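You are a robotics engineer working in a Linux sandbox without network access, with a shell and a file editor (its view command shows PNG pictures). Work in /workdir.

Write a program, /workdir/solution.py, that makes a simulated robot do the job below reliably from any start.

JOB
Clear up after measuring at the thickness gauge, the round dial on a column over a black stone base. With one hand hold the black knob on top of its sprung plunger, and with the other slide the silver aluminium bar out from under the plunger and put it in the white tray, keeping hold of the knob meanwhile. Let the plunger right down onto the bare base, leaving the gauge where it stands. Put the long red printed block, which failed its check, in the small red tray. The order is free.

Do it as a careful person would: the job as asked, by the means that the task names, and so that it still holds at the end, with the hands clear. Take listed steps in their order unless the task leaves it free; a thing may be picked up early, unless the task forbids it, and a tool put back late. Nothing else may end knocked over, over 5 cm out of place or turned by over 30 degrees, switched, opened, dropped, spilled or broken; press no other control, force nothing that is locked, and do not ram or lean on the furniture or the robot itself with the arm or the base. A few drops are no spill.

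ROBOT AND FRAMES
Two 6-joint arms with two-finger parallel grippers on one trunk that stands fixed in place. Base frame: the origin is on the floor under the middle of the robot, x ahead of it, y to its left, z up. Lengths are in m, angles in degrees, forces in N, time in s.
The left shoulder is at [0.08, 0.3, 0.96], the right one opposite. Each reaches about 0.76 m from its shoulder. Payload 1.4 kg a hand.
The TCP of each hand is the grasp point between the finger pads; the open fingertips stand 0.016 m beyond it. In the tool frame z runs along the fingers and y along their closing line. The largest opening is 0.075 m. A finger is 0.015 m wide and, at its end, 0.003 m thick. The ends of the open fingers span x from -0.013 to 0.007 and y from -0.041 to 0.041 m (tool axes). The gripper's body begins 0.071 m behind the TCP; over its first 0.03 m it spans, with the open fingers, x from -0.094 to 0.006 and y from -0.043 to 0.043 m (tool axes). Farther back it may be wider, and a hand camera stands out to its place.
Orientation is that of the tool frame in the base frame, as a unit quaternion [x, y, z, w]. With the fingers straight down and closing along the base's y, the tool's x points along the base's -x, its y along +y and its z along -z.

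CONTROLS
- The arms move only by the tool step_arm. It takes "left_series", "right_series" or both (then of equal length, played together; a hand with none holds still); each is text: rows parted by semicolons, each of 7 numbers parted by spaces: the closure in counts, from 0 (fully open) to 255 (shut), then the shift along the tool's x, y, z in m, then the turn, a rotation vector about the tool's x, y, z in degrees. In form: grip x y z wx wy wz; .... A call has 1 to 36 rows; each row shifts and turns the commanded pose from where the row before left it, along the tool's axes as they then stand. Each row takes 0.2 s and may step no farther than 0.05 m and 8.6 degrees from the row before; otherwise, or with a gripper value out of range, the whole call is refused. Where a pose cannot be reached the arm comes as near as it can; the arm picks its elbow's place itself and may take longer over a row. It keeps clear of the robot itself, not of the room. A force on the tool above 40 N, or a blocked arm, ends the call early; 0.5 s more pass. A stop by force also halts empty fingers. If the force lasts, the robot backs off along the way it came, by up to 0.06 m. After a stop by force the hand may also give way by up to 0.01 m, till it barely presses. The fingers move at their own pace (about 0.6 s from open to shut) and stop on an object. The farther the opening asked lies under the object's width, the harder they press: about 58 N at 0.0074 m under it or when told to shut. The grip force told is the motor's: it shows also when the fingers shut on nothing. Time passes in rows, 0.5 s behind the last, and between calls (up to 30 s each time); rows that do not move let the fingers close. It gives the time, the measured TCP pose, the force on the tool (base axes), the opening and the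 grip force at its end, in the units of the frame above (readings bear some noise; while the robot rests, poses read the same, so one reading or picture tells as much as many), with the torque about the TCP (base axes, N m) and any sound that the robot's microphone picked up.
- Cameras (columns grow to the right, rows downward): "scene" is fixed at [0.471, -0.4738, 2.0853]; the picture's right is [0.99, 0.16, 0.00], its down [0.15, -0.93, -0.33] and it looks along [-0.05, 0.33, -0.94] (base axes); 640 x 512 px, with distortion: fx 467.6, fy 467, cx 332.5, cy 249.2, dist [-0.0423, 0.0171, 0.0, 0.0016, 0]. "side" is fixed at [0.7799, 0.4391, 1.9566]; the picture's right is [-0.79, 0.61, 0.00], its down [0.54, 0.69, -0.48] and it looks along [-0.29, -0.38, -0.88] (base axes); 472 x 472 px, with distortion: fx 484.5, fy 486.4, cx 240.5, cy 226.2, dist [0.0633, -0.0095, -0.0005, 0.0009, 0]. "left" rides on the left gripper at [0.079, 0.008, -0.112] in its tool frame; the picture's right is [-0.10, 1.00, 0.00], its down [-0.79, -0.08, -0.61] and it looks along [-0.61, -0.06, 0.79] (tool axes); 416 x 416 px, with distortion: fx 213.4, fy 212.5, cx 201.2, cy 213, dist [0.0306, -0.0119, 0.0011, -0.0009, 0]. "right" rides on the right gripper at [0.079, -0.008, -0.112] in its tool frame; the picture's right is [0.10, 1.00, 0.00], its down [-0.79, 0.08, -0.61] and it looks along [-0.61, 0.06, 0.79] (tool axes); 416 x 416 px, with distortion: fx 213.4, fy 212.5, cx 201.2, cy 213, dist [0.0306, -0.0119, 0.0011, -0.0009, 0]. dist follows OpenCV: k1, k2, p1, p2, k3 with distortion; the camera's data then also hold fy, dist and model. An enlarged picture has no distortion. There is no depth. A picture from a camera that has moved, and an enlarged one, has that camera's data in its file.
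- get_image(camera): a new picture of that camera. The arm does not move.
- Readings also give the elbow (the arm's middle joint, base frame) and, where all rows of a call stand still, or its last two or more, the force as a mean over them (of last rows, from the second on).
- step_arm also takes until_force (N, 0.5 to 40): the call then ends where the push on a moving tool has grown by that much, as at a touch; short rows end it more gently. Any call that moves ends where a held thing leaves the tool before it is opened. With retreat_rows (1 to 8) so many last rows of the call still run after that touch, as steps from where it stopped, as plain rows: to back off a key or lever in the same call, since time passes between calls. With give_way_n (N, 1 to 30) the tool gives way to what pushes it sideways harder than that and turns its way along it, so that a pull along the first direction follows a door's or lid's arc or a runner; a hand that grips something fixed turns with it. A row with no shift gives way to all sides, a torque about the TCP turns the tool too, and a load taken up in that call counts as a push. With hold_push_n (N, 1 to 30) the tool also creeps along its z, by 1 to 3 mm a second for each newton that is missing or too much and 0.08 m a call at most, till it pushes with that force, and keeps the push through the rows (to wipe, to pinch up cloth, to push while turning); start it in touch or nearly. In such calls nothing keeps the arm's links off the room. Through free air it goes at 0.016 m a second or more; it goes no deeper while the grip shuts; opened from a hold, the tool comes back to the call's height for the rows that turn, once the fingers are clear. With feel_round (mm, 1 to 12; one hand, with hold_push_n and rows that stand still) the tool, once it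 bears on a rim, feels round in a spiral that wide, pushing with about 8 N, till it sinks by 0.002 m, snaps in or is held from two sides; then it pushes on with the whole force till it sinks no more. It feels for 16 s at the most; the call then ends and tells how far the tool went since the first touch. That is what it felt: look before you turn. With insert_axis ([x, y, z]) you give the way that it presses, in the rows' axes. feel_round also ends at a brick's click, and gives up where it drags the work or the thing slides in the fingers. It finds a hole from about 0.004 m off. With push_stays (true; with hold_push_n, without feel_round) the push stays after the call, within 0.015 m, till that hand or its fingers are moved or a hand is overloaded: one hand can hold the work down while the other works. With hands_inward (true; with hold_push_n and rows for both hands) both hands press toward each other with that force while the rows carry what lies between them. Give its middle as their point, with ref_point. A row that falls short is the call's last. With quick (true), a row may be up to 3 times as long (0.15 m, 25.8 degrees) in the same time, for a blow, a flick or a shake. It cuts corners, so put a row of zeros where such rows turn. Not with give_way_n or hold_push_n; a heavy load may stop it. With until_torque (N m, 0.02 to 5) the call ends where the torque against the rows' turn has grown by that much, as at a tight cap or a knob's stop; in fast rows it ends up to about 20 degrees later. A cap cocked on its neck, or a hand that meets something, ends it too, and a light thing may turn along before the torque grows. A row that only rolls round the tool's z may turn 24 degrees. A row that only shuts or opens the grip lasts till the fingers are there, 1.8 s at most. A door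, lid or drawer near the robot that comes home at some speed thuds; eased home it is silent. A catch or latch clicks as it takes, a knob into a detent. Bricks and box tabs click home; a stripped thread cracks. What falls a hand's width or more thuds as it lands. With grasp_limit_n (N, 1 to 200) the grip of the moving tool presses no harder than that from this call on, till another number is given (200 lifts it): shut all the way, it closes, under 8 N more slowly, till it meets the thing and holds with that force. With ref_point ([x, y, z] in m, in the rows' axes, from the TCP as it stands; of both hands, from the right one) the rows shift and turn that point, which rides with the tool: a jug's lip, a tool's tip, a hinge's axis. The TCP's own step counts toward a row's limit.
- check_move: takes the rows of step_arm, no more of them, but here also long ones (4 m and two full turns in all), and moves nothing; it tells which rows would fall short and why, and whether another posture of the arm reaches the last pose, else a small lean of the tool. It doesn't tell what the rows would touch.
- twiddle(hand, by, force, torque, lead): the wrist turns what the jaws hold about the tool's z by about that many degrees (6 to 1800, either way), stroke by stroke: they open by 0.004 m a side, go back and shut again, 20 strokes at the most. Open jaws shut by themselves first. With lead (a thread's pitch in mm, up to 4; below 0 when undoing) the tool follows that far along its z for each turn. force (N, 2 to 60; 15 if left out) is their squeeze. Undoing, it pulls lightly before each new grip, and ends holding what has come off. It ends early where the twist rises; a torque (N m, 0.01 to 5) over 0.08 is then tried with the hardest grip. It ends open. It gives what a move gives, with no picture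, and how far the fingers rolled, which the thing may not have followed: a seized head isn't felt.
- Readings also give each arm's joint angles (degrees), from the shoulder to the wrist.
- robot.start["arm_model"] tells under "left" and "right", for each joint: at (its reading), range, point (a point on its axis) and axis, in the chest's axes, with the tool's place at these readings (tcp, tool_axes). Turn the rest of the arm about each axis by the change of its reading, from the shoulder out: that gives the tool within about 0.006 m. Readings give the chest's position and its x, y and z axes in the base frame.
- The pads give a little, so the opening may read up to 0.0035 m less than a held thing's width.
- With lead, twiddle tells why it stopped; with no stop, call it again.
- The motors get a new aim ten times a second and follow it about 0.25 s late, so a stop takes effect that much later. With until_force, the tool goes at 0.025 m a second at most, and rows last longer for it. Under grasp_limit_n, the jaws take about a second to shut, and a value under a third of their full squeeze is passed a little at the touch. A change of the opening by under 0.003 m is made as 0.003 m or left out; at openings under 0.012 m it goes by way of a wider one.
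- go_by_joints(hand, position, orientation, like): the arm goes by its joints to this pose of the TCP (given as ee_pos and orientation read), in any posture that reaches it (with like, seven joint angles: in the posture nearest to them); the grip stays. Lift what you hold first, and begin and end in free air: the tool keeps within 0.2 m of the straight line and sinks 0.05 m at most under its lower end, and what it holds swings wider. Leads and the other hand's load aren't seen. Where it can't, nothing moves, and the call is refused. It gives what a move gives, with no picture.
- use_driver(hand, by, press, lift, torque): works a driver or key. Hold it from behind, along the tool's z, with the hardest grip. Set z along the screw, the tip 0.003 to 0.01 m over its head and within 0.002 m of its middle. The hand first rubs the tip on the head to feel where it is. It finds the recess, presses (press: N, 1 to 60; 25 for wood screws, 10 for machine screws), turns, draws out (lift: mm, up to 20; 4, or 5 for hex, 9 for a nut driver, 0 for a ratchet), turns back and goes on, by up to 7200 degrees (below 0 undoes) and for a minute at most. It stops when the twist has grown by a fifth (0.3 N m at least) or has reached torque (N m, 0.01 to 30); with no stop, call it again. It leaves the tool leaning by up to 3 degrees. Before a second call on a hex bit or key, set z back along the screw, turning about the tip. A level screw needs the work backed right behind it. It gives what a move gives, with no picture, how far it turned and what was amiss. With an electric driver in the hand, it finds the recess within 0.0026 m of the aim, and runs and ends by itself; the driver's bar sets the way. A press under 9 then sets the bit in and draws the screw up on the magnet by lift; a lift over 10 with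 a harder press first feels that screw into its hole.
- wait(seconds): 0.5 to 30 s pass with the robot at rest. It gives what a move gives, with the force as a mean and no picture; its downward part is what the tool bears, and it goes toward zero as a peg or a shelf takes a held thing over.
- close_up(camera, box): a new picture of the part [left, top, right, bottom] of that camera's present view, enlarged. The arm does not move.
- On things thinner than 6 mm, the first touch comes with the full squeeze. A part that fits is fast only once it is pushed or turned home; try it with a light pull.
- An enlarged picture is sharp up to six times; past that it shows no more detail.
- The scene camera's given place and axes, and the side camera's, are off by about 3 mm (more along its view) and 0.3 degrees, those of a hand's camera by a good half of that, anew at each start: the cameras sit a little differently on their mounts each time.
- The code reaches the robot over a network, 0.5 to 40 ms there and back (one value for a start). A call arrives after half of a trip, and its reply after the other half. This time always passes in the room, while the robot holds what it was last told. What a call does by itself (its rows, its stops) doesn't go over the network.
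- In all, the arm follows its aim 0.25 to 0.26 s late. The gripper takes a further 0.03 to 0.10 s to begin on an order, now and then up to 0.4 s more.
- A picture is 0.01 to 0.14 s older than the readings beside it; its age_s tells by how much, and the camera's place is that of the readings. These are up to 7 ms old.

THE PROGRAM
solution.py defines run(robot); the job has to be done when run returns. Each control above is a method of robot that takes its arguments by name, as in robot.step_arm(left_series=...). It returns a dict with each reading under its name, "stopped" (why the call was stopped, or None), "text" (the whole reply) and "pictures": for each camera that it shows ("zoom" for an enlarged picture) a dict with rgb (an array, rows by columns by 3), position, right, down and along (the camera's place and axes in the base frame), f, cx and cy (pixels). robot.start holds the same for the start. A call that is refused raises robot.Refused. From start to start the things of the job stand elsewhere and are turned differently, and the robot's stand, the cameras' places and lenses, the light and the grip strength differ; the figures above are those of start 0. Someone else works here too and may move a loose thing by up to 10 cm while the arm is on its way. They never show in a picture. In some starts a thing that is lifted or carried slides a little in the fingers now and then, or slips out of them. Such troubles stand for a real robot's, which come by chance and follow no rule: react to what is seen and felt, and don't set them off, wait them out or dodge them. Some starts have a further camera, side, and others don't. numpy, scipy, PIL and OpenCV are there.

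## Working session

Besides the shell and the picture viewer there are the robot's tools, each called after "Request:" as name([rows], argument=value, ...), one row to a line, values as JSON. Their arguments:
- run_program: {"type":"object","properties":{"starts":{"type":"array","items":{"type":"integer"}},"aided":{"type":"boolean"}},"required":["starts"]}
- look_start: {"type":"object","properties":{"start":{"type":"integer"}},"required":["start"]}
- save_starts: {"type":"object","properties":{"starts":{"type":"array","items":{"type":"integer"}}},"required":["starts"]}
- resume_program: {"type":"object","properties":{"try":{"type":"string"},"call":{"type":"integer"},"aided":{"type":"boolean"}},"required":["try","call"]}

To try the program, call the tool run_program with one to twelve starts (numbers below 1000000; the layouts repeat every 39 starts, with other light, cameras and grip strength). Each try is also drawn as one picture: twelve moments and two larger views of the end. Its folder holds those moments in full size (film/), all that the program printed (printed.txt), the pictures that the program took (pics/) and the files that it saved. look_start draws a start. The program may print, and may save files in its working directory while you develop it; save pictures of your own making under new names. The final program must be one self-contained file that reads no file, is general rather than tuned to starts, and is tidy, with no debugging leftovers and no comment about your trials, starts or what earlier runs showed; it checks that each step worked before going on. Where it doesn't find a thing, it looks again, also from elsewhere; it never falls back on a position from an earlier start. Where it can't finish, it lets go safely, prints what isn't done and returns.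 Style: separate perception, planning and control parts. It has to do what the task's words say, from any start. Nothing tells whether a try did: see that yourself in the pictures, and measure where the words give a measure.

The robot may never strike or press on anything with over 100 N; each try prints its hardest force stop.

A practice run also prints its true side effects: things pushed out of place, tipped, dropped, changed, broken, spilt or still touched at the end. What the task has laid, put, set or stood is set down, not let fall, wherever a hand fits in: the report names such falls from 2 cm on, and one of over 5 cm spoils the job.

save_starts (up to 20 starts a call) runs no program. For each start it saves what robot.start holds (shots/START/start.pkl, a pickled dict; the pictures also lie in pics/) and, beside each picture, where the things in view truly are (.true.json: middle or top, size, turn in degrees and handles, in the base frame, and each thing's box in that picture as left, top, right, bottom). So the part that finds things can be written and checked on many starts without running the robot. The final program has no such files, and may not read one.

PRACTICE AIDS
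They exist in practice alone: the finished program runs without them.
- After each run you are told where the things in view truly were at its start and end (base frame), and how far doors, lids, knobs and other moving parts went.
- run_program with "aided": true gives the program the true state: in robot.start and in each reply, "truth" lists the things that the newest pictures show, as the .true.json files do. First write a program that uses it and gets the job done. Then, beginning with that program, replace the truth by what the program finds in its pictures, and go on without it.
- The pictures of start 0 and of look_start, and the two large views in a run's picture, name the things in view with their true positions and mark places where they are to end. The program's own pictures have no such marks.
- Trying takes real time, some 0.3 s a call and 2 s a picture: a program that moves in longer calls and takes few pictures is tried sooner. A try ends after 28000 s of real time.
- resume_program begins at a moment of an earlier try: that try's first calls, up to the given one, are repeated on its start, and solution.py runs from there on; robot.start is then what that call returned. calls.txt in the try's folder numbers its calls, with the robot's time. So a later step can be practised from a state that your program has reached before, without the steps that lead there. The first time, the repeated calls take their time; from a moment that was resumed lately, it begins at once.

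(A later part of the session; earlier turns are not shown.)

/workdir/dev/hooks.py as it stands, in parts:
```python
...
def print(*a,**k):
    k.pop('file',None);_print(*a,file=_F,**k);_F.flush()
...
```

View /workdir/view/b.png

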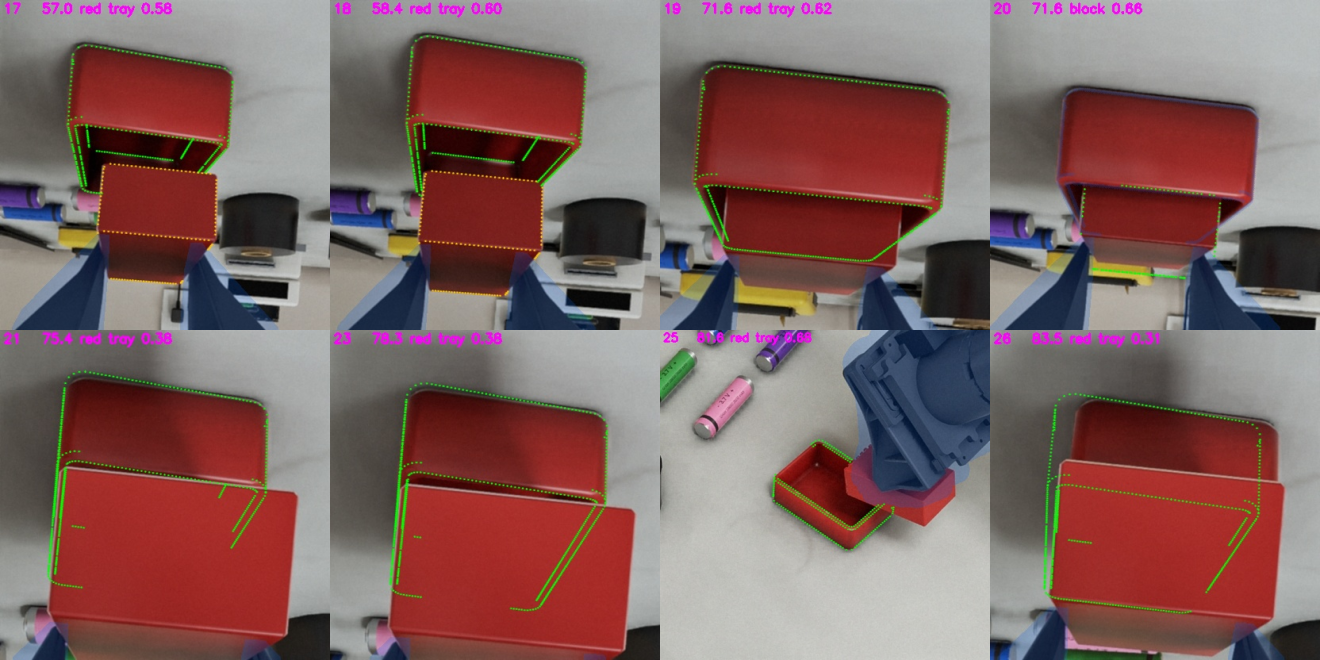

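View /workdir/view/a.png

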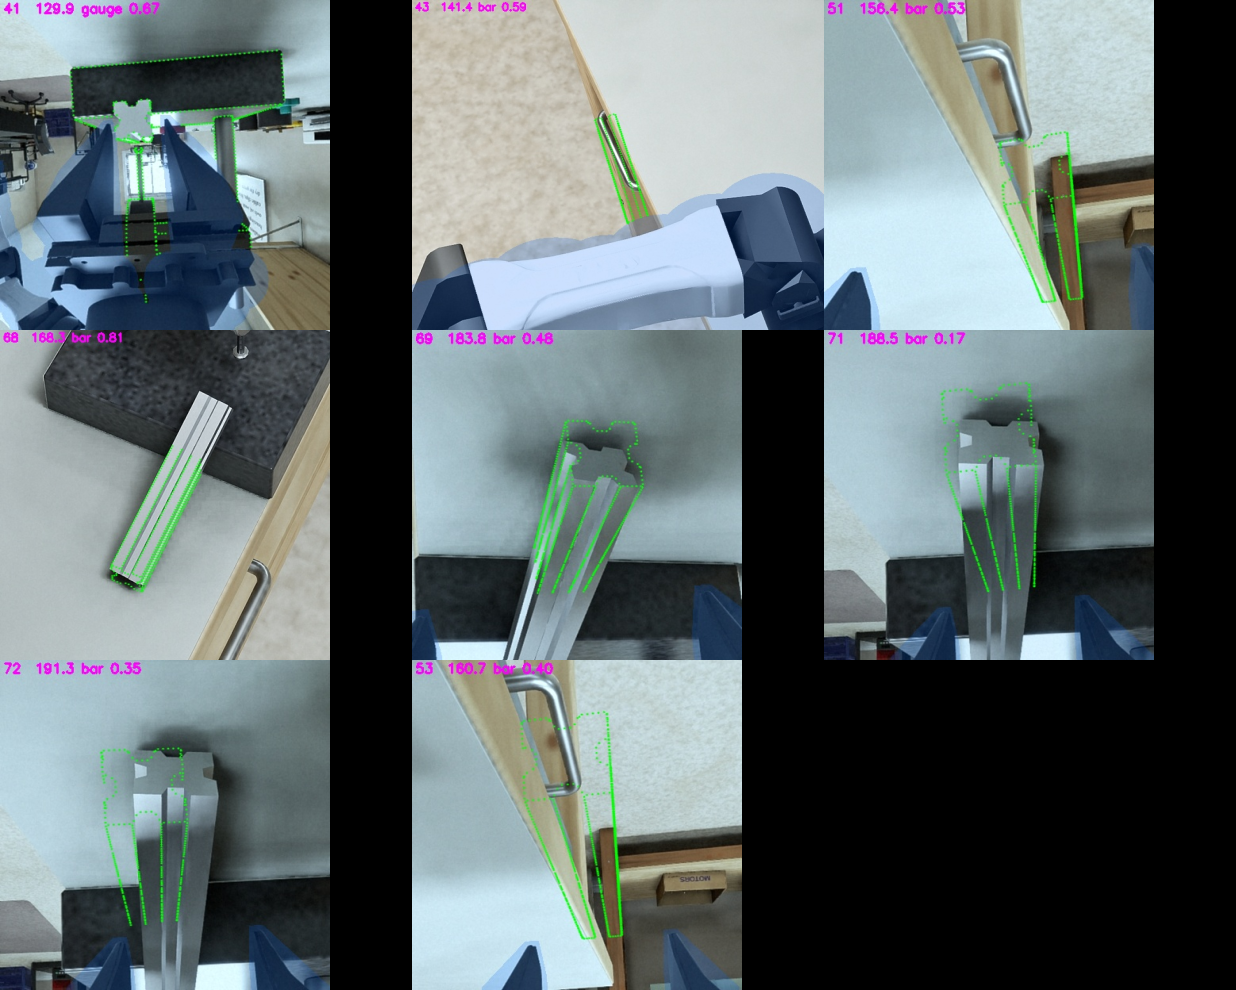

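```bash
cd /workdir/dev; export OMP_NUM_THREADS=1 OPENBLAS_NUM_THREADS=1; cat ../runs/01[345]*/log.txt | grep "look#" | awk '{k=$4; n=$5; s=$6; if ($5=="tray"){k=$4$5;n=$6;s=$7}; gsub(/[\[\]]/,"",s); if(k=="block"||k=="bar"||k=="redtray"||k=="whitetray") print k, s}' | python -c "
import sys,collections,numpy as np
d=collections.defaultdict(list)
for l in sys.stdin:
    k,s=l.split();d[k].append(float(s))
for k,v in d.items(): print(k,len(v),np.round(np.sort(v)[[0,1,2,5,10,15,20,25]] if len(v)>26 else np.sort(v),2),np.median(v))"; grep -h " open " ../runs/015*/log.txt | awk '{print $4,$5,$6}' | tr -d "[]'" | awk '{printf "%s:%.1f ", $1, $2-$1}' | cut -c1-900
```

```text
block 101 [0.01 0.13 0.23 0.27 0.31 0.73 0.77 0.79] 0.84
redtray 114 [0.18 0.21 0.27 0.29 0.32 0.39 0.56 0.59] 0.67
whitetray 101 [0.48 0.51 0.53 0.54 0.55 0.57 0.59 0.59] 0.62
bar 24 [0.17 0.22 0.23 0.28 0.31 0.35 0.36 0.37 0.4  0.4  0.41 0.43 0.43 0.43
 0.44 0.44 0.45 0.45 0.47 0.48 0.48 0.51 0.53 0.54] 0.43
75.0:-75.0 66.0:0.0 45.0:0.3 75.0:-74.9 28.0:-0.1 20.0:0.4 75.0:-74.9 75.0:-74.9 68.0:0.1 40.0:-0.1 75.0:-74.9 40.0:-0.1 40.0:0.5 25.0:0.5 75.0:-74.9 75.0:-74.9 28.0:-0.7 20.0:0.4 74.9:-74.8 74.9:-74.8 74.9:-74.7 28.0:0.5 20.0:0.3 74.9:-74.9 66.0:-0.5 45.0:0.2 74.9:-74.8 28.0:-0.3 20.0:-0.5 74.9:-74.9 74.9:-74.8 63.3:-0.1 40.0:0.2 25.0:0.4 74.9:-74.9 74.9:-74.8 28.0:-1.1 20.0:0.7 74.9:-74.8 74.9:-74.9 71.4:-0.5 45.0:0.4 74.9:-74.9 74.9:-74.9 40.0:0.0 40.0:0.3 25.0:0.2 74.9:-74.8 75.0:-74.9 66.0:0.0 45.0:0.2 75.0:-74.9 75.0:-74.9 40.0:0.0 40.0:0.4 25.0:0.2 75.0:-75.0 75.0:-75.0 66.0:0.0 45.0:0.1 75.0:-74.9 75.0:-75.0 40.0:0.0 40.0:0.5 25.0:0.3 74.6:-74.5 75.0:-75.0 75.0:-74.9 66.0:-0.1 45.0:0.1 75.0:-74.9 75.0:-74.9 40.0:-0.1 40.0:0.3 25.0:0.0 75.0:-75.0 46.0:0.0 75.0:-74.9 46.0:0.0 75.0:-75.0 46.0:0.0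 25.0:0.0 74.8:-74.8 46.0:-0.2 25.0:0.0 74.5:-74.4 46.0:-0.4 25.0:0.0 74.5:-74.4 46.0:-0
```

```bash
cd /workdir/dev; wc -l src/*; cat src/10_geometry.py src/15_arm.py
```

```text
   348 src/10_geometry.py
   144 src/15_arm.py
   242 src/20_picture.py
    77 src/25_search.py
   270 src/30_eyes.py
   158 src/40_paths.py
   356 src/45_plans.py
   179 src/50_control.py
   574 src/60_job.py
  2348 total
import collections
import contextlib
import copy
import itertools

import cv2
import numpy as np
from scipy.spatial.transform import Rotation

# ======================================================================================
# Geometry: poses, solids and the shapes of the things
# ======================================================================================

BENCH = 0.86                       # height of the bench top
X, Y, Z = np.eye(3)


def turn(axis, degrees):
    """Rotation matrix about a unit axis."""
    return cv2.Rodrigues(np.radians(degrees) * np.asarray(axis, float))[0]


def pose(rotation=np.eye(3), place=(0, 0, 0)):
    T = np.eye(4)
    T[:3, :3], T[:3, 3] = rotation, place
    return T


def standing(x, y, yaw, z=BENCH):
    return pose(turn(Z, yaw), (x, y, z))


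def inverse(T):
    return pose(T[:3, :3].T, -T[:3, :3].T @ T[:3, 3])


def apply(T, points):
    return np.asarray(points) @ T[:3, :3].T + T[:3, 3]


def shifted(T, shift):
    return pose(T[:3, :3], T[:3, 3] + shift)


def swivel(point, degrees, axis=Z):
    """A turn about a line through a point, by default the upright one."""
    rotation = turn(axis, degrees)
    return pose(rotation, point - rotation @ point)


def yaw_of(T):
    return np.degrees(np.arctan2(T[1, 0], T[0, 0]))


def difference(A, B):
    """The shift (m) and the rotation vector (degrees) that lead from A to B, in base axes."""
    spin = Rotation.from_matrix(B[:3, :3] @ A[:3, :3].T).as_rotvec()
    return B[:3, 3] - A[:3, 3], np.degrees(spin)


def apart(A, B):
    shift, spin = difference(A, B)
    return np.linalg.norm(shift), np.linalg.norm(spin)


def moved(T, shift, spin):
    return pose(turn(spin, 1) @ T[:3, :3], T[:3, 3] + shift)


def between(A, B, share):
    shift, spin = difference(A, B)
    return moved(A, share * shift, share * spin)


def along_line(a, b, spacing):
    """Evenly spread points on a line, each with the line's direction."""
    a, b = np.asarray(a, float), np.asarray(b, float)
    length = np.linalg.norm(b - a)
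    count = max(1, int(length / spacing))
    points = a + np.outer((np.arange(count) + 0.5) / count, b - a)
    return np.hstack([points, np.tile((b - a) / length, (count, 1))])


def along_outline(half_x, half_y, radius, z, spacing):
    """Points and directions round a level rectangle with rounded corners (or a circle)."""
    samples = []
    cx, cy = half_x - radius, half_y - radius
    centres = np.array([(cx, cy, z), (-cx, cy, z), (-cx, -cy, z), (cx, -cy, z)])
    count = max(1, int(radius * np.pi / 2 / spacing))
    for k in range(4):
        angle = (k + (np.arange(count) + 0.5) / count) * np.pi / 2
        out = np.stack([np.cos(angle), np.sin(angle), 0 * angle], 1)
        samples.append(np.hstack([centres[k] + radius * out, np.cross(Z, out)]))
        side = radius * turn(Z, 90 * (k + 1))[:, 0]
        a, b = centres[k] + side, centres[(k + 1) % 4] + side
        if np.linalg.norm(b - a) > spacing:
            samples.append(along_line(a, b, spacing))
    return np.vstack(samples)


class Box:
    """A box, given by its extents in the frame of its thing, or in a frame set in that."""

    def __init__(self, x, y, z, drawn=True, frame=np.eye(4)):
        extent = np.array([x, y, z], float)
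        self.frame = frame @ pose(place=extent.mean(1))
        self.half = (extent[:, 1] - extent[:, 0]) / 2
        self.drawn = drawn

    def corners(self):
        return apply(self.frame, self.half * list(itertools.product((-1, 1), repeat=3)))

    def excess(self, p):
        return np.abs(p) - self.half

    def distance(self, points):
        over = self.excess(apply(inverse(self.frame), points))
        return np.linalg.norm(np.maximum(over, 0), axis=1) + np.minimum(over.max(1), 0)

    def passage(self, eye, rays, half):
        """Where rays from the eye enter and leave, as shares of their length."""
        a, b = (-half - eye) / rays, (half - eye) / rays
        return np.minimum(a, b).max(1), np.maximum(a, b).min(1)

    def hides(self, eye, points):
        to_own = inverse(self.frame)
        eye = apply(to_own, eye)
        rays = apply(to_own, points) - eye + 1e-9
        enter, leave = self.passage(eye, rays, np.maximum(self.half - 0.0003, 0.0002))
        return (enter < leave) & (enter < 1) & (leave > 0)

    def own_edges(self, eye, spacing):
        lines = []
        for axis in range(3):
            for signs in itertools.product((-1, 1), repeat=2):
                middle = np.insert(signs, axis, 0) * self.half
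                reach = np.eye(3)[axis] * max(self.half[axis] - 0.0015, 0.0005)
                lines.append(along_line(middle - reach, middle + reach, spacing))
        return np.vstack(lines)

    def edges(self, eye, spacing):
        own = self.own_edges(apply(inverse(self.frame), eye), spacing)
        return np.hstack([apply(self.frame, own[:, :3]), own[:, 3:] @ self.frame[:3, :3].T])


class Cylinder(Box):
    """A cylinder, upright unless it is given another rotation."""

    def __init__(self, centre, radius, length, rotation=np.eye(3)):
        self.frame = pose(rotation, centre)
        self.half = np.array([radius, radius, length / 2])
        self.drawn = True

    def excess(self, p):
        return np.stack([np.hypot(p[:, 0], p[:, 1]), np.abs(p[:, 2])], 1) - self.half[1:]

    def passage(self, eye, rays, half):
        enter, leave = super().passage(eye, rays, half)
        a, b = (rays[:, :2] ** 2).sum(1), rays[:, :2] @ eye[:2]
        root = np.sqrt(np.maximum(b * b - a * (eye[:2] @ eye[:2] - half[0] ** 2), 0))
        return np.maximum(enter, (-b - root) / a), np.minimum(leave, (-b + root) / a)

    def own_edges(self, eye, spacing):
        radius, _, end = self.half
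        lines = [along_outline(radius, radius, radius, z, spacing) for z in (-end, end)]
        away = np.hypot(eye[0], eye[1])
        if away > radius:
            for sign in (-1, 1):
                angle = np.arctan2(eye[1], eye[0]) + sign * np.arccos(radius / away)
                at = radius * np.array([np.cos(angle), np.sin(angle), 0])
                lines.append(along_line(at - end * Z, at + end * Z, spacing))
        return np.vstack(lines)


class Wire(Box):
    """A line through some points; it shows, but hides nothing."""

    def __init__(self, points):
        self.frame, self.points, self.drawn = pose(), points, True

    def hides(self, eye, points):
        return np.zeros(len(points), bool)

    def own_edges(self, eye, spacing):
        return np.vstack([along_line(a, b, spacing) for a, b in zip(self.points, self.points[1:])])


class Fillet:
    """A rounded edge that runs level round a rectangle with rounded corners."""

    def __init__(self, half_x, half_y, rounding, z, radius):
        self.outline, self.radius = (half_x - radius, half_y - radius, rounding - radius, z), radius

    def edges(self, eye, spacing):
        line = along_outline(*self.outline, spacing)
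        aside = np.cross(line[:, 3:], line[:, :3] - eye)
        aside = np.pad(self.radius * aside / np.linalg.norm(aside, axis=1, keepdims=True), ((0, 0), (0, 3)))
        return np.vstack([line + aside, line - aside]) if self.radius else line


class Flanks:
    """The upright silhouettes of a wall that runs round a rectangle with rounded corners."""

    def __init__(self, half_x, half_y, rounding, low, high):
        self.ring, self.rise = along_outline(half_x, half_y, rounding, low, 0.001)[:, :3], (high - low) * Z

    def edges(self, eye, spacing):
        rays = self.ring - eye
        bearing = np.arctan2(rays @ np.cross(Z, eye), -rays[:, :2] @ eye[:2])
        return np.vstack([along_line(at, at + self.rise, spacing)
                          for at in self.ring[[bearing.argmin(), bearing.argmax()]]])


class Thing:
    """Solids and further visible outlines, with a pose whose origin is the middle of the foot.
    A tray also has points within its walls."""

    def __init__(self, name, colour, size, solids, outlines=(), walls=()):
        self.name, self.colour, self.size = name, colour, np.array(size)
        self.solids, self.outlines, self.walls = solids, list(outlines), walls
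        self.pose = None

    def at(self, T):
        other = copy.copy(self)
        other.pose = T
        return other

    @property
    def middle(self):
        return apply(self.pose, self.size[2] / 2 * Z)

    def resting(self, z=BENCH):
        """The thing as it would lie on a level surface right under it."""
        return self.at(standing(*self.middle[:2], yaw_of(self.pose), z))

    def tipped(self, axis, degrees):
        """The thing turned about one of its own axes, with its lowest corner as high as before."""
        other = self.at(swivel(self.middle, degrees, self.pose[:3, :3] @ axis) @ self.pose)
        return other.at(shifted(other.pose, (self.corners()[:, 2].min() - other.corners()[:, 2].min()) * Z))

    def corners(self):
        return apply(self.pose, np.vstack([solid.corners() for solid in self.solids]))

    def distance(self, points):
        own = apply(inverse(self.pose), points)
        return np.min([solid.distance(own) for solid in self.solids], axis=0)

    def hides(self, eye, points):
        to_own = inverse(self.pose)
        eye, own = apply(to_own, eye), apply(to_own, points)
        return np.any([solid.hides(eye, own) for solid in self.solids], axis=0)

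    def edges(self, eye, spacing):
        """Points on all edges that could show from the eye, and the edges' directions there."""
        eye = apply(inverse(self.pose), eye)
        parts = [solid for solid in self.solids if solid.drawn] + self.outlines
        own = np.vstack([part.edges(eye, spacing) for part in parts])
        return apply(self.pose, own[:, :3]), own[:, 3:] @ self.pose[:3, :3].T


def lies_in(thing, tray):
    """Whether a thing lies flat on the floor of a tray."""
    own = apply(inverse(tray.pose), thing.corners())
    return (np.abs(own[:, :2]) < tray.size[:2] / 2 + 0.002).all() and own[:, 2].max() < thing.size[2] + 0.01


def overlap(things, others):
    """How deep the walls of trays reach into any of the things."""
    return max([0, *(-thing.distance(apply(tray.pose, tray.walls)).min() for tray in things + others
                     for thing in things if len(tray.walls) and not len(thing.walls))])


def resting_places(thing, tray):
    """A thing that was let go over a tray, as it may have come to rest: flat on the floor, on
    the rim, or leaning on one of the walls."""
    inner, depth = tray.size[:2] / 2 - TRAY_WALL, tray.size[2] - TRAY_FLOOR
    own = inverse(tray.pose) @ thing.resting().pose
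    play = np.maximum(inner - np.abs(own[:2, :2]) @ thing.size[:2] / 2, 0)
    yield thing.at(tray.pose @ pose(own[:3, :3], (*np.clip(own[:2, 3], -play, play), TRAY_FLOOR)))
    yield thing.resting(tray.pose[2, 3] + tray.size[2])
    for axis, sign in itertools.product(np.flatnonzero(thing.size[:2] > depth), (-1, 1)):
        way = sign * own[:3, axis]
        rim = way * (inner / (np.abs(way[:2]) + 1e-9)).min() + tray.size[2] * Z
        for overhang in (0.04, 0.25):
            span = (1 - overhang) * thing.size[axis]
            leaning = turn(np.cross(way, Z), np.degrees(np.arcsin(depth / span)))
            yield thing.at(tray.pose @ pose(leaning @ own[:3, :3], rim + (thing.size[axis] / 2 - span) * leaning @ way))


def is_over(thing, other):
    """Whether the middle of a thing is over the footprint of another."""
    return bool((np.abs(apply(inverse(other.pose), thing.middle)[:2]) < other.size[:2] / 2).all())


def tray(name, colour, size, wall, rounding, foot, floor_shows):
    a, b, height = size[0] / 2, size[1] / 2, size[2]
    upright = (foot, height - wall / 4)
    solids = [Box((foot - a, a - foot), (foot - b, b - foot), (0, TRAY_FLOOR), False)]
    ring = np.array([(a, rounding - b), (a, b - rounding), (a - rounding, b), (rounding - a, b)])
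    ring = np.vstack([ring, -ring])
    for start, (dx, dy) in zip(ring, np.roll(ring, -1, 0) - ring):
        frame = standing(*start, np.degrees(np.arctan2(dy, dx)), 0)
        solids.append(Box((0, np.hypot(dx, dy)), (0, wall), upright, False, frame))
    outlines = [Fillet(a, b, rounding, height - wall / 2, wall / 2), Fillet(a, b, rounding, foot, foot),
                Flanks(a, b, rounding, *upright)]
    if floor_shows:
        outlines.append(Fillet(a - wall, b - wall, rounding - wall, TRAY_FLOOR, 0))
    walls = [along_outline(a - wall / 2, b - wall / 2, rounding - wall / 2, z, 0.008)[:, :3]
             for z in (height / 2, height - wall / 2)]
    return Thing(name, colour, size, solids, outlines, np.vstack(walls))


def slotted_bar(length, width):
    """A square bar with a tapering slot along each side."""
    end, half = length / 2, width / 2
    side = half * np.array([(0, -1, 1), (0, -0.355, 1), (0, -0.2, 0.7), (0, 0.2, 0.7), (0, 0.355, 1)])
    profile = np.vstack([side @ turn(X, 90 * k) for k in range(4)]) + half * Z
    outlines = [Wire(np.vstack([profile, profile[:1]]) + x * X) for x in (-end, end)]
    outlines += [Wire([point - end * X, point + end * X]) for k, point in enumerate(profile) if k % 5 not in (2, 3)]
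    return Thing("bar", "pale", (length, width, width), [Box((-end, end), (-half, half), (0, width), False)], outlines)


# The gauge's x points from the dial's face to the column. Its plunger is a thing of its
# own, with the origin under the foot.
STONE = 0.04                       # height of the gauge's base
PLUNGER_X = -0.033
KNOB_HEIGHT = 0.2045               # of the knob's middle over the plunger's foot
KNOB_WIDTH = 0.022
PLUNGER_TRAVEL = 0.04
GAUGE = Thing("gauge", "black", (0.16, 0.11, 0.23), [
    Box((-0.08, 0.08), (-0.055, 0.055), (0, STONE)),
    Cylinder((0.056, 0, 0.135), 0.009, 0.19),                             # column
    Box((-0.021, 0.07), (-0.013, 0.013), (0.152, 0.1715)),                # arm
    Box((0.014, 0.046), (-0.011, 0.011), (0.17, 0.184), False),           # power switch
    Cylinder((-0.034, 0, 0.16), 0.0382, 0.026, turn(Y, 90)),              # dial
    Box((-0.0478, -0.047), (-0.0265, 0.0265), (0.16, 0.182)),             # display
    Box((-0.053, -0.047), (-0.009, 0.009), (0.137, 0.149), False)])       # zero button
PLUNGER = Thing("plunger", "black", (KNOB_WIDTH, KNOB_WIDTH, 0.214), [
    Cylinder((0, 0, 0.0015), 0.004, 0.003),
    Cylinder((0, 0, 0.1), 0.0023, 0.192),
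    Cylinder((0, 0, KNOB_HEIGHT), 0.0109, 0.018)])
BAR = slotted_bar(0.12, 0.02)
BLOCK = Thing("block", "red", (0.07, 0.04, 0.025), [Box((-0.035, 0.035), (-0.02, 0.02), (0, 0.025))])
TRAY_WALL, TRAY_FLOOR = 0.0023, 0.003
WHITE_TRAY = tray("white tray", "pale", (0.13, 0.11, 0.0396), 0.0018, 0.0098, 0.0023, False)
RED_TRAY = tray("red tray", "red", (0.08, 0.056, 0.026), TRAY_WALL, 0.0057, 0.0022, True)


# ======================================================================================
# Geometry: the arms
# ======================================================================================

JOINT_LOW = np.array([-148, -88, 15, -88, 2, -118.0])          # the elbow's: just short of straight
JOINT_HIGH = np.array([173, 118, 175, 88, 178, 118.0])
UPPER_ARM, FOREARM, WRIST = np.array([0, 0, 0.264]), np.array([0.245, 0, 0.06]), np.array([0.074, 0, 0])
SHOULDER_OFFSET = 0.02
WRIST_TO_TCP = np.array([0.044, 0, 0.1663])
LEVEL_TOOL = np.array([[0, 0, 1.0], [0, 1, 0], [-1, 0, 0]])    # fingers ahead, camera below
OPEN = 0.075
PAD = np.array([-0.002, 0, 0.008])                             # middle of the fingers' ends

# A finger's outline in the tool frame: x, z and its thickness there.
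FINGER = 0.001 * np.array([(-9, 16, 3), (6, 16, 3), (7, 0, 5.5), (8, -10, 8), (9, -25, 15), (12, -42, 18),
                           (10, -70, 20), (-40, -70, 20), (-90, -70, 12), (-88, -55, 10), (-64, -45, 9),
                           (-44, -31, 7), (-31, -18, 5), (-16, 6, 4)])
# The rest of the hand as spheres in the tool frame: x, y, z and radius.
PALM = 0.001 * np.array([(x, y, -82, 12) for x in (-83, -50, -17) for y in (-40, -14, 14, 40)]
                        + [(-44, 0, z, 32) for z in (-112, -138, -166)] + [(-86, 0, -105, 17)])
CAMERA_STALK = 0.001 * np.array([(x, 0, -123, 12) for x in (0, 20, 40, 60)]
                                + [(90, y, -123, 16) for y in (-9, 9)])
# The open fingers as a hand's camera sees them.
SILHOUETTE = 0.001 * np.array([(4.9, 52, -25.6), (5.6, 45, -10.5), (5.7, 40.1, 15.8), (5.3, 37.7, 15.6),
                               (-5, 37.6, 15.6), (-15.9, 37.8, 4.4), (-32.7, 38.4, -18.1)])
FINGERS = Thing("fingers", "black", (0, 0, 0), [Wire(SILHOUETTE * (1, side, 1)) for side in (-1, 1)])


def tool_rotation(heading, pitch, roll=0.0):
    """Fingers pointing along a compass heading, pitched down from the level, and rolled."""
    return turn(Z, heading) @ turn(Y, pitch) @ turn(X, roll) @ LEVEL_TOOL


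def heading_and_pitch(T):
    """Of a tool whose fingers close along a level line."""
    ahead = np.cross(T[:3, 1], Z)
    return np.degrees([np.arctan2(ahead[1], ahead[0]), np.arctan2(-T[2, 2], T[:3, 2] @ ahead)])


def backed(T, distance):
    """A pose of such a tool moved level, against its heading."""
    return shifted(T, distance * np.cross(Z, T[:3, 1]))


def finger_points(outline, opening, side):
    """The inner and outer face of one finger in the tool frame."""
    x, z, thickness = outline.T
    return np.vstack([np.stack([x, side * (opening / 2 + out * thickness), z], 1) for out in (0, 1)])


def as_spheres(points):
    return np.pad(points, ((0, 0), (0, 1)))


def hand_spheres(opening, spacing=0.009, padding=0.0):
    """The hand in the tool frame; the padding goes round all of it but the fingers."""
    rim = np.vstack([np.linspace(a, b, int(np.hypot(*(b - a)[:2]) / spacing) + 1, endpoint=False)
                     for a, b in zip(FINGER, np.roll(FINGER, -1, 0))])
    fingers = np.vstack([finger_points(rim, opening, side) for side in (-1, 1)])
    return np.vstack([as_spheres(fingers), np.vstack([PALM, CAMERA_STALK]) + (0, 0, 0, padding)])


def carried(T, spheres):
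    return np.hstack([apply(T, spheres[:, :3]), spheres[:, 3:]])


class Arm:
    """Kinematics of one arm; joint angles are the six moving ones as read, in degrees. Its
    errors are the six joints' offsets, a shift of the whole arm and a turn of the tool."""

    def __init__(self, side, errors=np.zeros(12)):
        self.side, self.errors = side, errors
        self.mirror = -1 if side == "left" else 1
        self.root = np.array([0.06, -0.3 * self.mirror, 0.96]) + errors[6:9]
        self.skew = turn(errors[9:], 1)

    def links(self, q):
        """Shoulder, elbow, the wrist's two joints, the wrist motor's axis, and the tool's pose."""
        q = q + self.errors[:6]
        R = turn(Z, self.mirror * q[0])
        shoulder = self.root + SHOULDER_OFFSET * R[:, 0]
        elbow = shoulder + R @ turn(Y, q[1]) @ UPPER_ARM
        bend = elbow + R @ turn(Y, q[1] + q[2] - 90) @ FOREARM
        R = R @ turn(Y, q[1] + q[2] + q[3] - 90)
        wrist = bend + R @ WRIST
        tool = R @ turn(Z, self.mirror * (90 - q[4])) @ turn(X, self.mirror * q[5]) @ LEVEL_TOOL
        return shoulder, elbow, bend, wrist, R[:, 2], pose(tool @ self.skew, wrist + tool @ WRIST_TO_TCP)

    def tool(self, q):
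        return self.links(q)[-1]

    def joints(self, T):
        """The joint angles for a pose of the tool; where the arm is too short, the elbow's is out of range."""
        tool = T[:3, :3] @ self.skew.T
        wrist = T[:3, 3] - tool @ WRIST_TO_TCP - self.root
        heading = np.degrees(np.arctan2(wrist[1], wrist[0]))
        N = turn(Z, -heading) @ tool @ LEVEL_TOOL.T
        pitch, swing = np.arctan2(-N[2, 0], N[0, 0]), np.arcsin(np.clip(N[1, 0], -1, 1))
        out = np.hypot(*wrist[:2]) - SHOULDER_OFFSET - WRIST[0] * np.cos(pitch)
        up = wrist[2] + WRIST[0] * np.sin(pitch)
        a, b = np.linalg.norm(UPPER_ARM), np.linalg.norm(FOREARM)
        cosine = (out * out + up * up - a * a - b * b) / (2 * a * b)
        fold = np.arccos(np.clip(cosine, -1, 1)) - max(cosine - 1, 0)
        lean = np.arctan2(out, up) - np.arctan2(b * np.sin(fold), a + b * np.cos(fold))
        elbow = fold + np.arctan2(FOREARM[2], FOREARM[0])
        q = np.degrees([0, lean, elbow, pitch - lean - elbow + np.pi / 2, np.pi / 2 - self.mirror * swing,
                        self.mirror * np.arctan2(-N[1, 2], N[1, 1])])
        q[0] = self.mirror * heading
        return q - self.errors[:6]

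    def link_angles(self, q):
        """The angles at which the links truly stand while the motors read q."""
        return Arm(self.side).joints(self.tool(q))

    def nudged(self, q, goal, weights, steps):
        """Joint angles near q that bring the tool closer to a goal. The weights rate what it
        misses the goal by, the steps are changes of the joints that count as much."""
        def miss(angles):
            return weights @ np.concatenate(difference(self.tool(angles), goal))

        now = miss(q)
        slopes = np.array([(now - miss(q + 0.1 * step)) / 0.1 for step in np.diag(steps)]).T
        return q + steps * np.linalg.solve(slopes.T @ slopes + np.eye(6), slopes.T @ now)

    def heading_to(self, point):
        return np.degrees(np.arctan2(*(point - self.root)[1::-1]))

    def link_spheres(self, q):
        """Spheres round the arm from the shoulder to the wrist."""
        shoulder, elbow, bend, wrist, motor, _ = self.links(q)
        centres = np.vstack([np.linspace(shoulder, elbow, 6), np.linspace(elbow, bend, 7)[1:],
                             (bend + wrist) / 2, wrist + 0.056 * motor])
        return np.hstack([centres, np.array([[0.045] * 4 + [0.055] * 4 + [0.042] * 4 + [0.042, 0.04]]).T])

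    def spheres(self, q, hand):
        """Spheres round the whole arm; hand holds those of the hand, in the tool frame."""
        return np.vstack([carried(self.tool(q), hand), self.link_spheres(q)])


def joint_room(q):
    """Degrees left to the nearest end of a joint's range."""
    return -np.inf if q is None else min((q - JOINT_LOW).min(), (JOINT_HIGH - q).min())
```

```bash
cd /workdir/dev; cat src/20_picture.py src/25_search.py
```

```text
# ======================================================================================
# Perception: pictures, and fitting the shapes to the edges in them
# ======================================================================================

FAINT = 0.012                      # slope of log brightness per pixel that half counts as an edge
BY_CHANCE = 0.45                   # share of a thing's edges that a wrong fit may find borne out


def sample(image, uv):
    """Bilinear values of an image at a two-dimensional array of pixel positions."""
    return cv2.remap(image, uv.astype(np.float32), None, cv2.INTER_LINEAR)


class Picture:
    """An undistorted picture with its camera."""

    def __init__(self, data):
        self.rgb = np.asarray(data["rgb"])
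        self.eye = np.array(data["position"], float)
        self.axes = np.array([data["right"], data["down"], data["along"]], float)
        self.f = data["f"]
        self.centre = np.array([data["cx"], data["cy"]]) - 0.5
        self.size = np.array(self.rgb.shape[1::-1])
        self.covered = np.zeros(self.rgb.shape[:2], np.uint8)
        self._slopes, self._fields = None, {}

    def move(self, T):
        self.eye, self.axes = apply(T, self.eye), self.axes @ T[:3, :3].T

    def depth(self, points):
        return (points - self.eye) @ self.axes[2]

    def project(self, points):
        own = (points - self.eye) @ self.axes.T
        return self.centre + self.f * own[..., :2] / np.maximum(own[..., 2:], 0.01)

    def on_level(self, uv, z):
        """The points at height z that show at these pixels."""
        uv = np.asarray(uv, float)
        rays = (uv - self.centre) / self.f @ self.axes[:2] + self.axes[2]
        return self.eye + rays * (z - self.eye[2]) / rays[..., 2:]

    def fill(self, mask, points, value=1):
        """Paints the convex hull of some points."""
        hull = cv2.convexHull(np.round(self.project(points)).astype(np.int32))
        cv2.fillConvexPoly(mask, hull, value)

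    def shows(self, points, border=3):
        """Which points lie in the picture and are not covered by the robot."""
        uv = np.round(self.project(points)).astype(int)
        inside = (uv >= border).all(1) & (uv < self.size - border).all(1) & (self.depth(points) > 0.02)
        uv = np.clip(uv, 0, self.size - 1)
        return inside & (self.covered[uv[:, 1], uv[:, 0]] == 0)

    @property
    def slopes(self):
        """Slopes of each colour's log brightness along the columns and along the rows."""
        if self._slopes is None:
            level = cv2.GaussianBlur(np.log(self.rgb.astype(np.float32) + 25), (0, 0), 0.8)
            self._slopes = [cv2.Sobel(level, -1, 1 - k, k, scale=0.125) for k in (0, 1)]
        return self._slopes

    def edge_field(self, blur):
        """Thinned edges as blurred vectors of doubled angle; plain texture averages out in it."""
        if not self._fields:
            gx, gy = self.slopes
            doubled = np.dstack([(gx * gx - gy * gy).mean(2), (2 * gx * gy).mean(2)])
            doubled = cv2.GaussianBlur(doubled, (0, 0), 0.7)
            power = np.linalg.norm(doubled, axis=2) + 1e-12
            angle = np.arctan2(doubled[..., 1], doubled[..., 0]) / 2
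            grid = np.dstack(np.meshgrid(*map(np.arange, self.size)))
            across = np.dstack([np.cos(angle), np.sin(angle)])
            crest = (power >= sample(power, grid + across)) & (power >= sample(power, grid - across))
            self._fields[0] = doubled * (crest / (power + FAINT ** 2))[..., None]
        if blur not in self._fields:
            self._fields[blur] = cv2.GaussianBlur(self._fields[0], (0, 0), blur) * np.float32(2.5 * blur)
        return self._fields[blur]

    def edges_across(self, uv, normals, reach):
        """Offsets and strengths (0 to 1) of the edges that cross short lines along the normals."""
        offsets = np.arange(-reach, reach + 0.1, 0.5)
        tangents = normals[:, ::-1] * (1, -1)
        line = uv[:, None] + offsets[:, None] * normals[:, None]
        gx, gy = (sum(sample(g, line + k * tangents[:, None]) for k in (-1.5, 0, 1.5)) / 3 for g in self.slopes)
        nx, ny = normals[:, 0, None, None], normals[:, 1, None, None]
        across = np.sqrt(((gx * nx + gy * ny) ** 2).mean(2))
        lengthwise = np.sqrt(((gx * ny - gy * nx) ** 2).mean(2))
        before, here, after = across[:, :-2], across[:, 1:-1], across[:, 2:]
        power = np.maximum(here - 1.5 * lengthwise[:, 1:-1], 0) ** 2
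        strength = power / (power + FAINT ** 2) * ((here >= before) & (here > after))
        fine = 0.25 * (after - before) / np.maximum(2 * here - before - after, 1e-9)
        return offsets[1:-1] + np.clip(fine, -0.25, 0.25), strength


class Freedoms:
    """Ways in which some of the fitted things may move together. Each row of twists is a
    shift (m) and a rotation vector (degrees) about the pivot, as large as is to be expected."""

    def __init__(self, members, pivot, twists):
        self.members, self.pivot, self.twists = list(members), np.asarray(pivot), np.atleast_2d(twists)

    def motion(self, amounts):
        twist = amounts @ self.twists
        rotation = turn(twist[3:], 1)
        return pose(rotation, self.pivot - rotation @ self.pivot + twist[:3])

    def velocities(self, points):
        return self.twists[:, :3] + np.cross(np.radians(self.twists[:, 3:]), (points - self.pivot)[:, None])


def sliding(members, pivot, spread, spread_yaw):
    """The freedoms of things that lie on a level surface."""
    return Freedoms(members, pivot, np.diag([spread, spread, 0, 0, 0, spread_yaw])[[0, 1, 5]])


def floating(members, pivot, spread, spread_turn):
    return Freedoms(members, pivot, np.diag([spread] * 3 + [spread_turn] * 3))


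class Fit:
    """Moves things within their freedoms until their edges lie on those of a picture.
    Afterwards .things holds them as found, .seen how many points of each one's edges are in
    view, and .support which share of these the picture bears out."""

    def __init__(self, picture, things, freedoms, blockers=()):
        self.picture, self.start, self.freedoms, self.blockers = picture, things, freedoms, list(blockers)
        ends = np.cumsum([0] + [len(group.twists) for group in freedoms])
        self.slices = [slice(a, b) for a, b in zip(ends, ends[1:])]
        self.amounts, self.certainty = np.zeros(ends[-1]), np.eye(ends[-1])
        self.things, self.score = things, 0.0
        self.support, self.seen = np.zeros(len(things)), np.zeros(len(things), int)

    def placed(self, amounts):
        poses = [thing.pose for thing in self.start]
        for group, part in zip(self.freedoms, self.slices):
            motion = group.motion(amounts[part])
            for k in group.members:
                poses[k] = motion @ poses[k]
        return [thing.at(T) for thing, T in zip(self.start, poses)]

    def linearised(self, amounts, spacing):
        """Visible edge points: pixel, normal, owner, and the pixel's change with each amount."""
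        picture, things = self.picture, self.placed(amounts)
        parts = [thing.edges(picture.eye, spacing * max(picture.depth(thing.middle), 0.08) / picture.f)
                 for thing in things]
        points, directions = (np.vstack(column) for column in zip(*parts))
        owner = np.repeat(np.arange(len(things)), [len(part[0]) for part in parts])
        uv = picture.project(points)
        tangents = (picture.project(points + 1e-4 * directions) - uv) * (picture.depth(points) / picture.f)[:, None]
        length = np.linalg.norm(tangents, axis=1)
        keep = picture.shows(points) & (np.diff(np.cumsum(np.minimum(length / 0.5e-4, 1)) // 1, prepend=0) > 0)
        for thing in things + self.blockers:
            keep[keep] = ~thing.hides(picture.eye, points[keep])
        points, uv, owner = points[keep], uv[keep], owner[keep]
        normals = (tangents[keep] / length[keep, None])[:, ::-1] * (1, -1)
        change = np.zeros((len(uv), 2, len(amounts)))
        for group, part in zip(self.freedoms, self.slices):
            own = np.isin(owner, group.members)
            nudged = picture.project(points[own, None] + 0.01 * group.velocities(points[own]))
            change[own, :, part] = (nudged - uv[own, None]).transpose(0, 2, 1) / 0.01
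        return uv, normals, owner, change

    def guesses(self, count):
        """The best few amounts from a random search that narrows over ever sharper edges."""
        uv, normals, _, change = self.linearised(self.amounts, 7)
        if len(uv) < 10:
            return []
        random = np.random.default_rng(0)
        pick = random.permutation(len(uv))[:220]
        uv, normals, change = uv[pick], normals[pick], change[pick]
        doubled = np.stack([normals[:, 0] ** 2 - normals[:, 1] ** 2, 2 * normals[:, 0] * normals[:, 1]], 1)
        across = np.einsum("ni,nik->nk", normals, change)
        stiffness, ways = np.linalg.eigh(across.T @ across / len(uv))
        pixels = np.sqrt(np.maximum(stiffness, 1e-9))
        flat = change.reshape(-1, len(self.amounts)).T.astype(np.float32)

        def rate(amounts, blur):
            at = uv.astype(np.float32) + (amounts.astype(np.float32) @ flat).reshape(len(amounts), -1, 2)
            value = np.einsum("mni,ni->m", sample(self.picture.edge_field(blur), at), doubled) / len(uv)
            return value - 0.004 * (amounts ** 2).sum(1)

        def best(amounts, blur, most):
            order = amounts[np.argsort(-rate(amounts, blur))[:1500]]
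            kept = []
            while len(order) and len(kept) < most:
                kept.append(order[0])
                order = order[np.linalg.norm((order - order[0]) @ ways * pixels, axis=1) > blur]
            return np.array(kept)

        blurs = [blur for blur in (8, 5, 3, 2, 1.5) if blur <= max(pixels.max() / 2, 2)]
        kept = best(1.3 * random.standard_normal((8000, len(self.amounts))), blurs[0], 80)
        for blur, most in zip(np.repeat(blurs, 2), itertools.chain((60, 40, 30), itertools.repeat(20))):
            steps = random.standard_normal((4000, len(self.amounts))) * np.minimum(0.6 * blur / pixels, 0.6)
            kept = best(np.vstack([kept, kept[np.arange(4000) % len(kept)] + steps @ ways.T]), blur, most)
        return kept[:count]

    def refined(self, amounts, widths):
        """A copy whose edges are drawn onto the picture's, counting those within a narrowing width."""
        result = Fit(self.picture, self.start, self.freedoms, self.blockers)
        for width in widths:
            uv, normals, owner, change = self.linearised(amounts, 4)
            if len(uv) < 10:
                return result
            offsets, strength = self.picture.edges_across(uv, normals, np.ceil(3 * width + 1))
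            across = np.einsum("ni,nik->nk", normals, change)
            step = np.zeros(len(amounts))
            for _ in range(4):
                near = strength * np.exp(-0.5 * ((offsets - (across @ step)[:, None]) / width) ** 2)
                total = near.sum(1)
                aim = (near * offsets).sum(1) / (total + 1e-9)
                weighted = across.T * (total / (total + 0.25)) * 0.1 / width ** 2
                certainty = weighted @ across + np.eye(len(step))
                step = np.linalg.solve(certainty, weighted @ aim - amounts)
            amounts = amounts + step
        found = near.max(1)
        result.amounts, result.certainty, result.things = amounts, certainty, self.placed(amounts)
        result.seen = np.bincount(owner, minlength=len(self.start))
        result.support = np.bincount(owner, found, len(self.start)) / np.maximum(result.seen, 1)
        result.score = found.sum() / (len(found) + 10) - 0.003 * amounts @ amounts - result.clash
        return result

    def solved(self, tries=5):
        results = [self.refined(guess, (3, 2, 1.3)) for guess in [self.amounts, *self.guesses(tries)]]
        return self.refined(max(results, key=lambda result: result.score).amounts, (1.3, 1.0, 1.0))

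    @property
    def clash(self):
        """What is taken off the support because things would pass through the walls of trays."""
        return max(overlap(self.things, self.blockers) - 0.001, 0) / 0.015

    @property
    def evidence(self):
        """By how many edge points the first thing is borne out beyond what chance gives."""
        return (self.support[0] - self.clash - BY_CHANCE) * self.seen[0]


def likeliest(picture, guesses, freedom, blockers):
    """The best of the fits of one thing that start from several guesses."""
    return max((Fit(picture, [guess], [freedom], blockers).solved(3) for guess in guesses),
               key=lambda fit: fit.evidence)


# ======================================================================================
# Perception: where in a picture a thing may be
# ======================================================================================

MAP_CORNER, MAP_CELLS, MAP_STEP = np.array([0.2, -0.96]), (360, 850), 0.002
SEARCH_RADIUS = 0.82               # from the nearer shoulder


def likeness(rgb, colour):
    """How well each pixel goes with a colour, from 0 to 1. Glare may lighten black and red."""
    r, g, b = np.moveaxis(rgb.astype(np.float32) + 6, -1, 0)
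    if colour == "red":
        return np.clip(((r - g - np.abs(g - b)) / (r + g) - 0.04) / 0.08, 0, 1)
    lightness = (r + g + b) / np.percentile(r + g + b, 70)
    greyness = np.clip((np.minimum(np.minimum(r, g), b) / np.maximum(np.maximum(r, g), b) - 0.55) / 0.15, 0, 1)
    return greyness * (np.clip(1.5 - lightness, 0.5, 1) if colour == "black" else np.clip(lightness / 0.2 - 1, 0, 1))


def colour_share(picture, thing, in_front=()):
    """How well the middle of a thing's place in a picture goes with its colour."""
    mask = np.zeros_like(picture.covered)
    picture.fill(mask, thing.middle + 0.8 * (thing.corners() - thing.middle))
    for other in in_front:
        picture.fill(mask, other.corners(), 0)
    mask = (mask > 0) & (picture.covered == 0)
    return likeness(picture.rgb, thing.colour)[mask].mean() if mask.any() else 0.0


def rectangles(picture, thing, height, count):
    """Poses on the bench at which the picture shows the thing's footprint at the given height."""
    cells = np.dstack(np.meshgrid(*map(np.arange, MAP_CELLS)))
    ground = np.dstack([MAP_CORNER + MAP_STEP * cells, np.full(cells.shape[:2], BENCH + height)])
    uv = picture.project(ground)
    visible = picture.shows(ground.reshape(-1, 3)).reshape(cells.shape[:2])
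    view = Picture(dict(rgb=sample(picture.rgb, uv), position=Z, right=X, down=Y, along=Z, f=1, cx=0, cy=0))
    field = view.edge_field(1.5) * visible[..., None]
    half = thing.size[:2] / 2
    coloured = sample(likeness(picture.rgb, thing.colour), uv) * visible
    weight = np.minimum(cv2.blur(coloured, (int(2 * half[1] / MAP_STEP),) * 2) / 0.7, 1)
    weight *= np.hypot(ground[..., 0] - 0.08, np.abs(ground[..., 1]) - 0.3) < SEARCH_RADIUS

    outline = along_outline(*half, 0.003, 0, MAP_STEP)
    reach = int(np.hypot(*half) / MAP_STEP) + 2
    best, best_yaw = np.zeros_like(coloured), np.zeros_like(coloured)
    for yaw in np.arange(-90, 90, 90 / int(reach * 0.6)):
        points, directions = (part @ turn(Z, yaw).T for part in np.hsplit(outline, 2))
        column, row = np.round(points[:, :2] / MAP_STEP + reach).astype(int).T
        angle = 2 * np.arctan2(directions[:, 0], -directions[:, 1])
        kernel = np.zeros((2 * reach + 1, 2 * reach + 1, 2), np.float32)
        np.add.at(kernel, (row, column), np.stack([np.cos(angle), np.sin(angle)], 1) / len(outline))
        match = sum(cv2.filter2D(field[..., k], -1, kernel[..., k]) for k in (0, 1))
        best_yaw[match > best] = yaw
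        best = np.maximum(best, match)

    best *= weight
    found = []
    while len(found) < count and best.max() > 0.08:
        row, column = np.unravel_index(best.argmax(), best.shape)
        found.append(standing(*ground[row, column, :2], best_yaw[row, column]))
        cv2.circle(best, (int(column), int(row)), 4, 0, -1)
    return found


def candidates(picture, thing, count):
    """The likeliest few places of a thing on the bench."""
    rated = []
    for T in rectangles(picture, thing, min(thing.size[2], STONE), 80):
        fit = Fit(picture, [thing.at(T)], [sliding([0], T[:3, 3], 0.005, 3)])
        fit = fit.refined(fit.amounts, (1.5, 1.0))
        rated.append((fit.score * min(colour_share(picture, fit.things[0]) / 0.7, 1), fit.things[0]))
    best = []
    for _, found in sorted(rated, key=lambda pair: -pair[0]):
        if all(apart(found.pose, other.pose)[0] > 0.025 for other in best):
            best.append(found)
    return best[:count]
```

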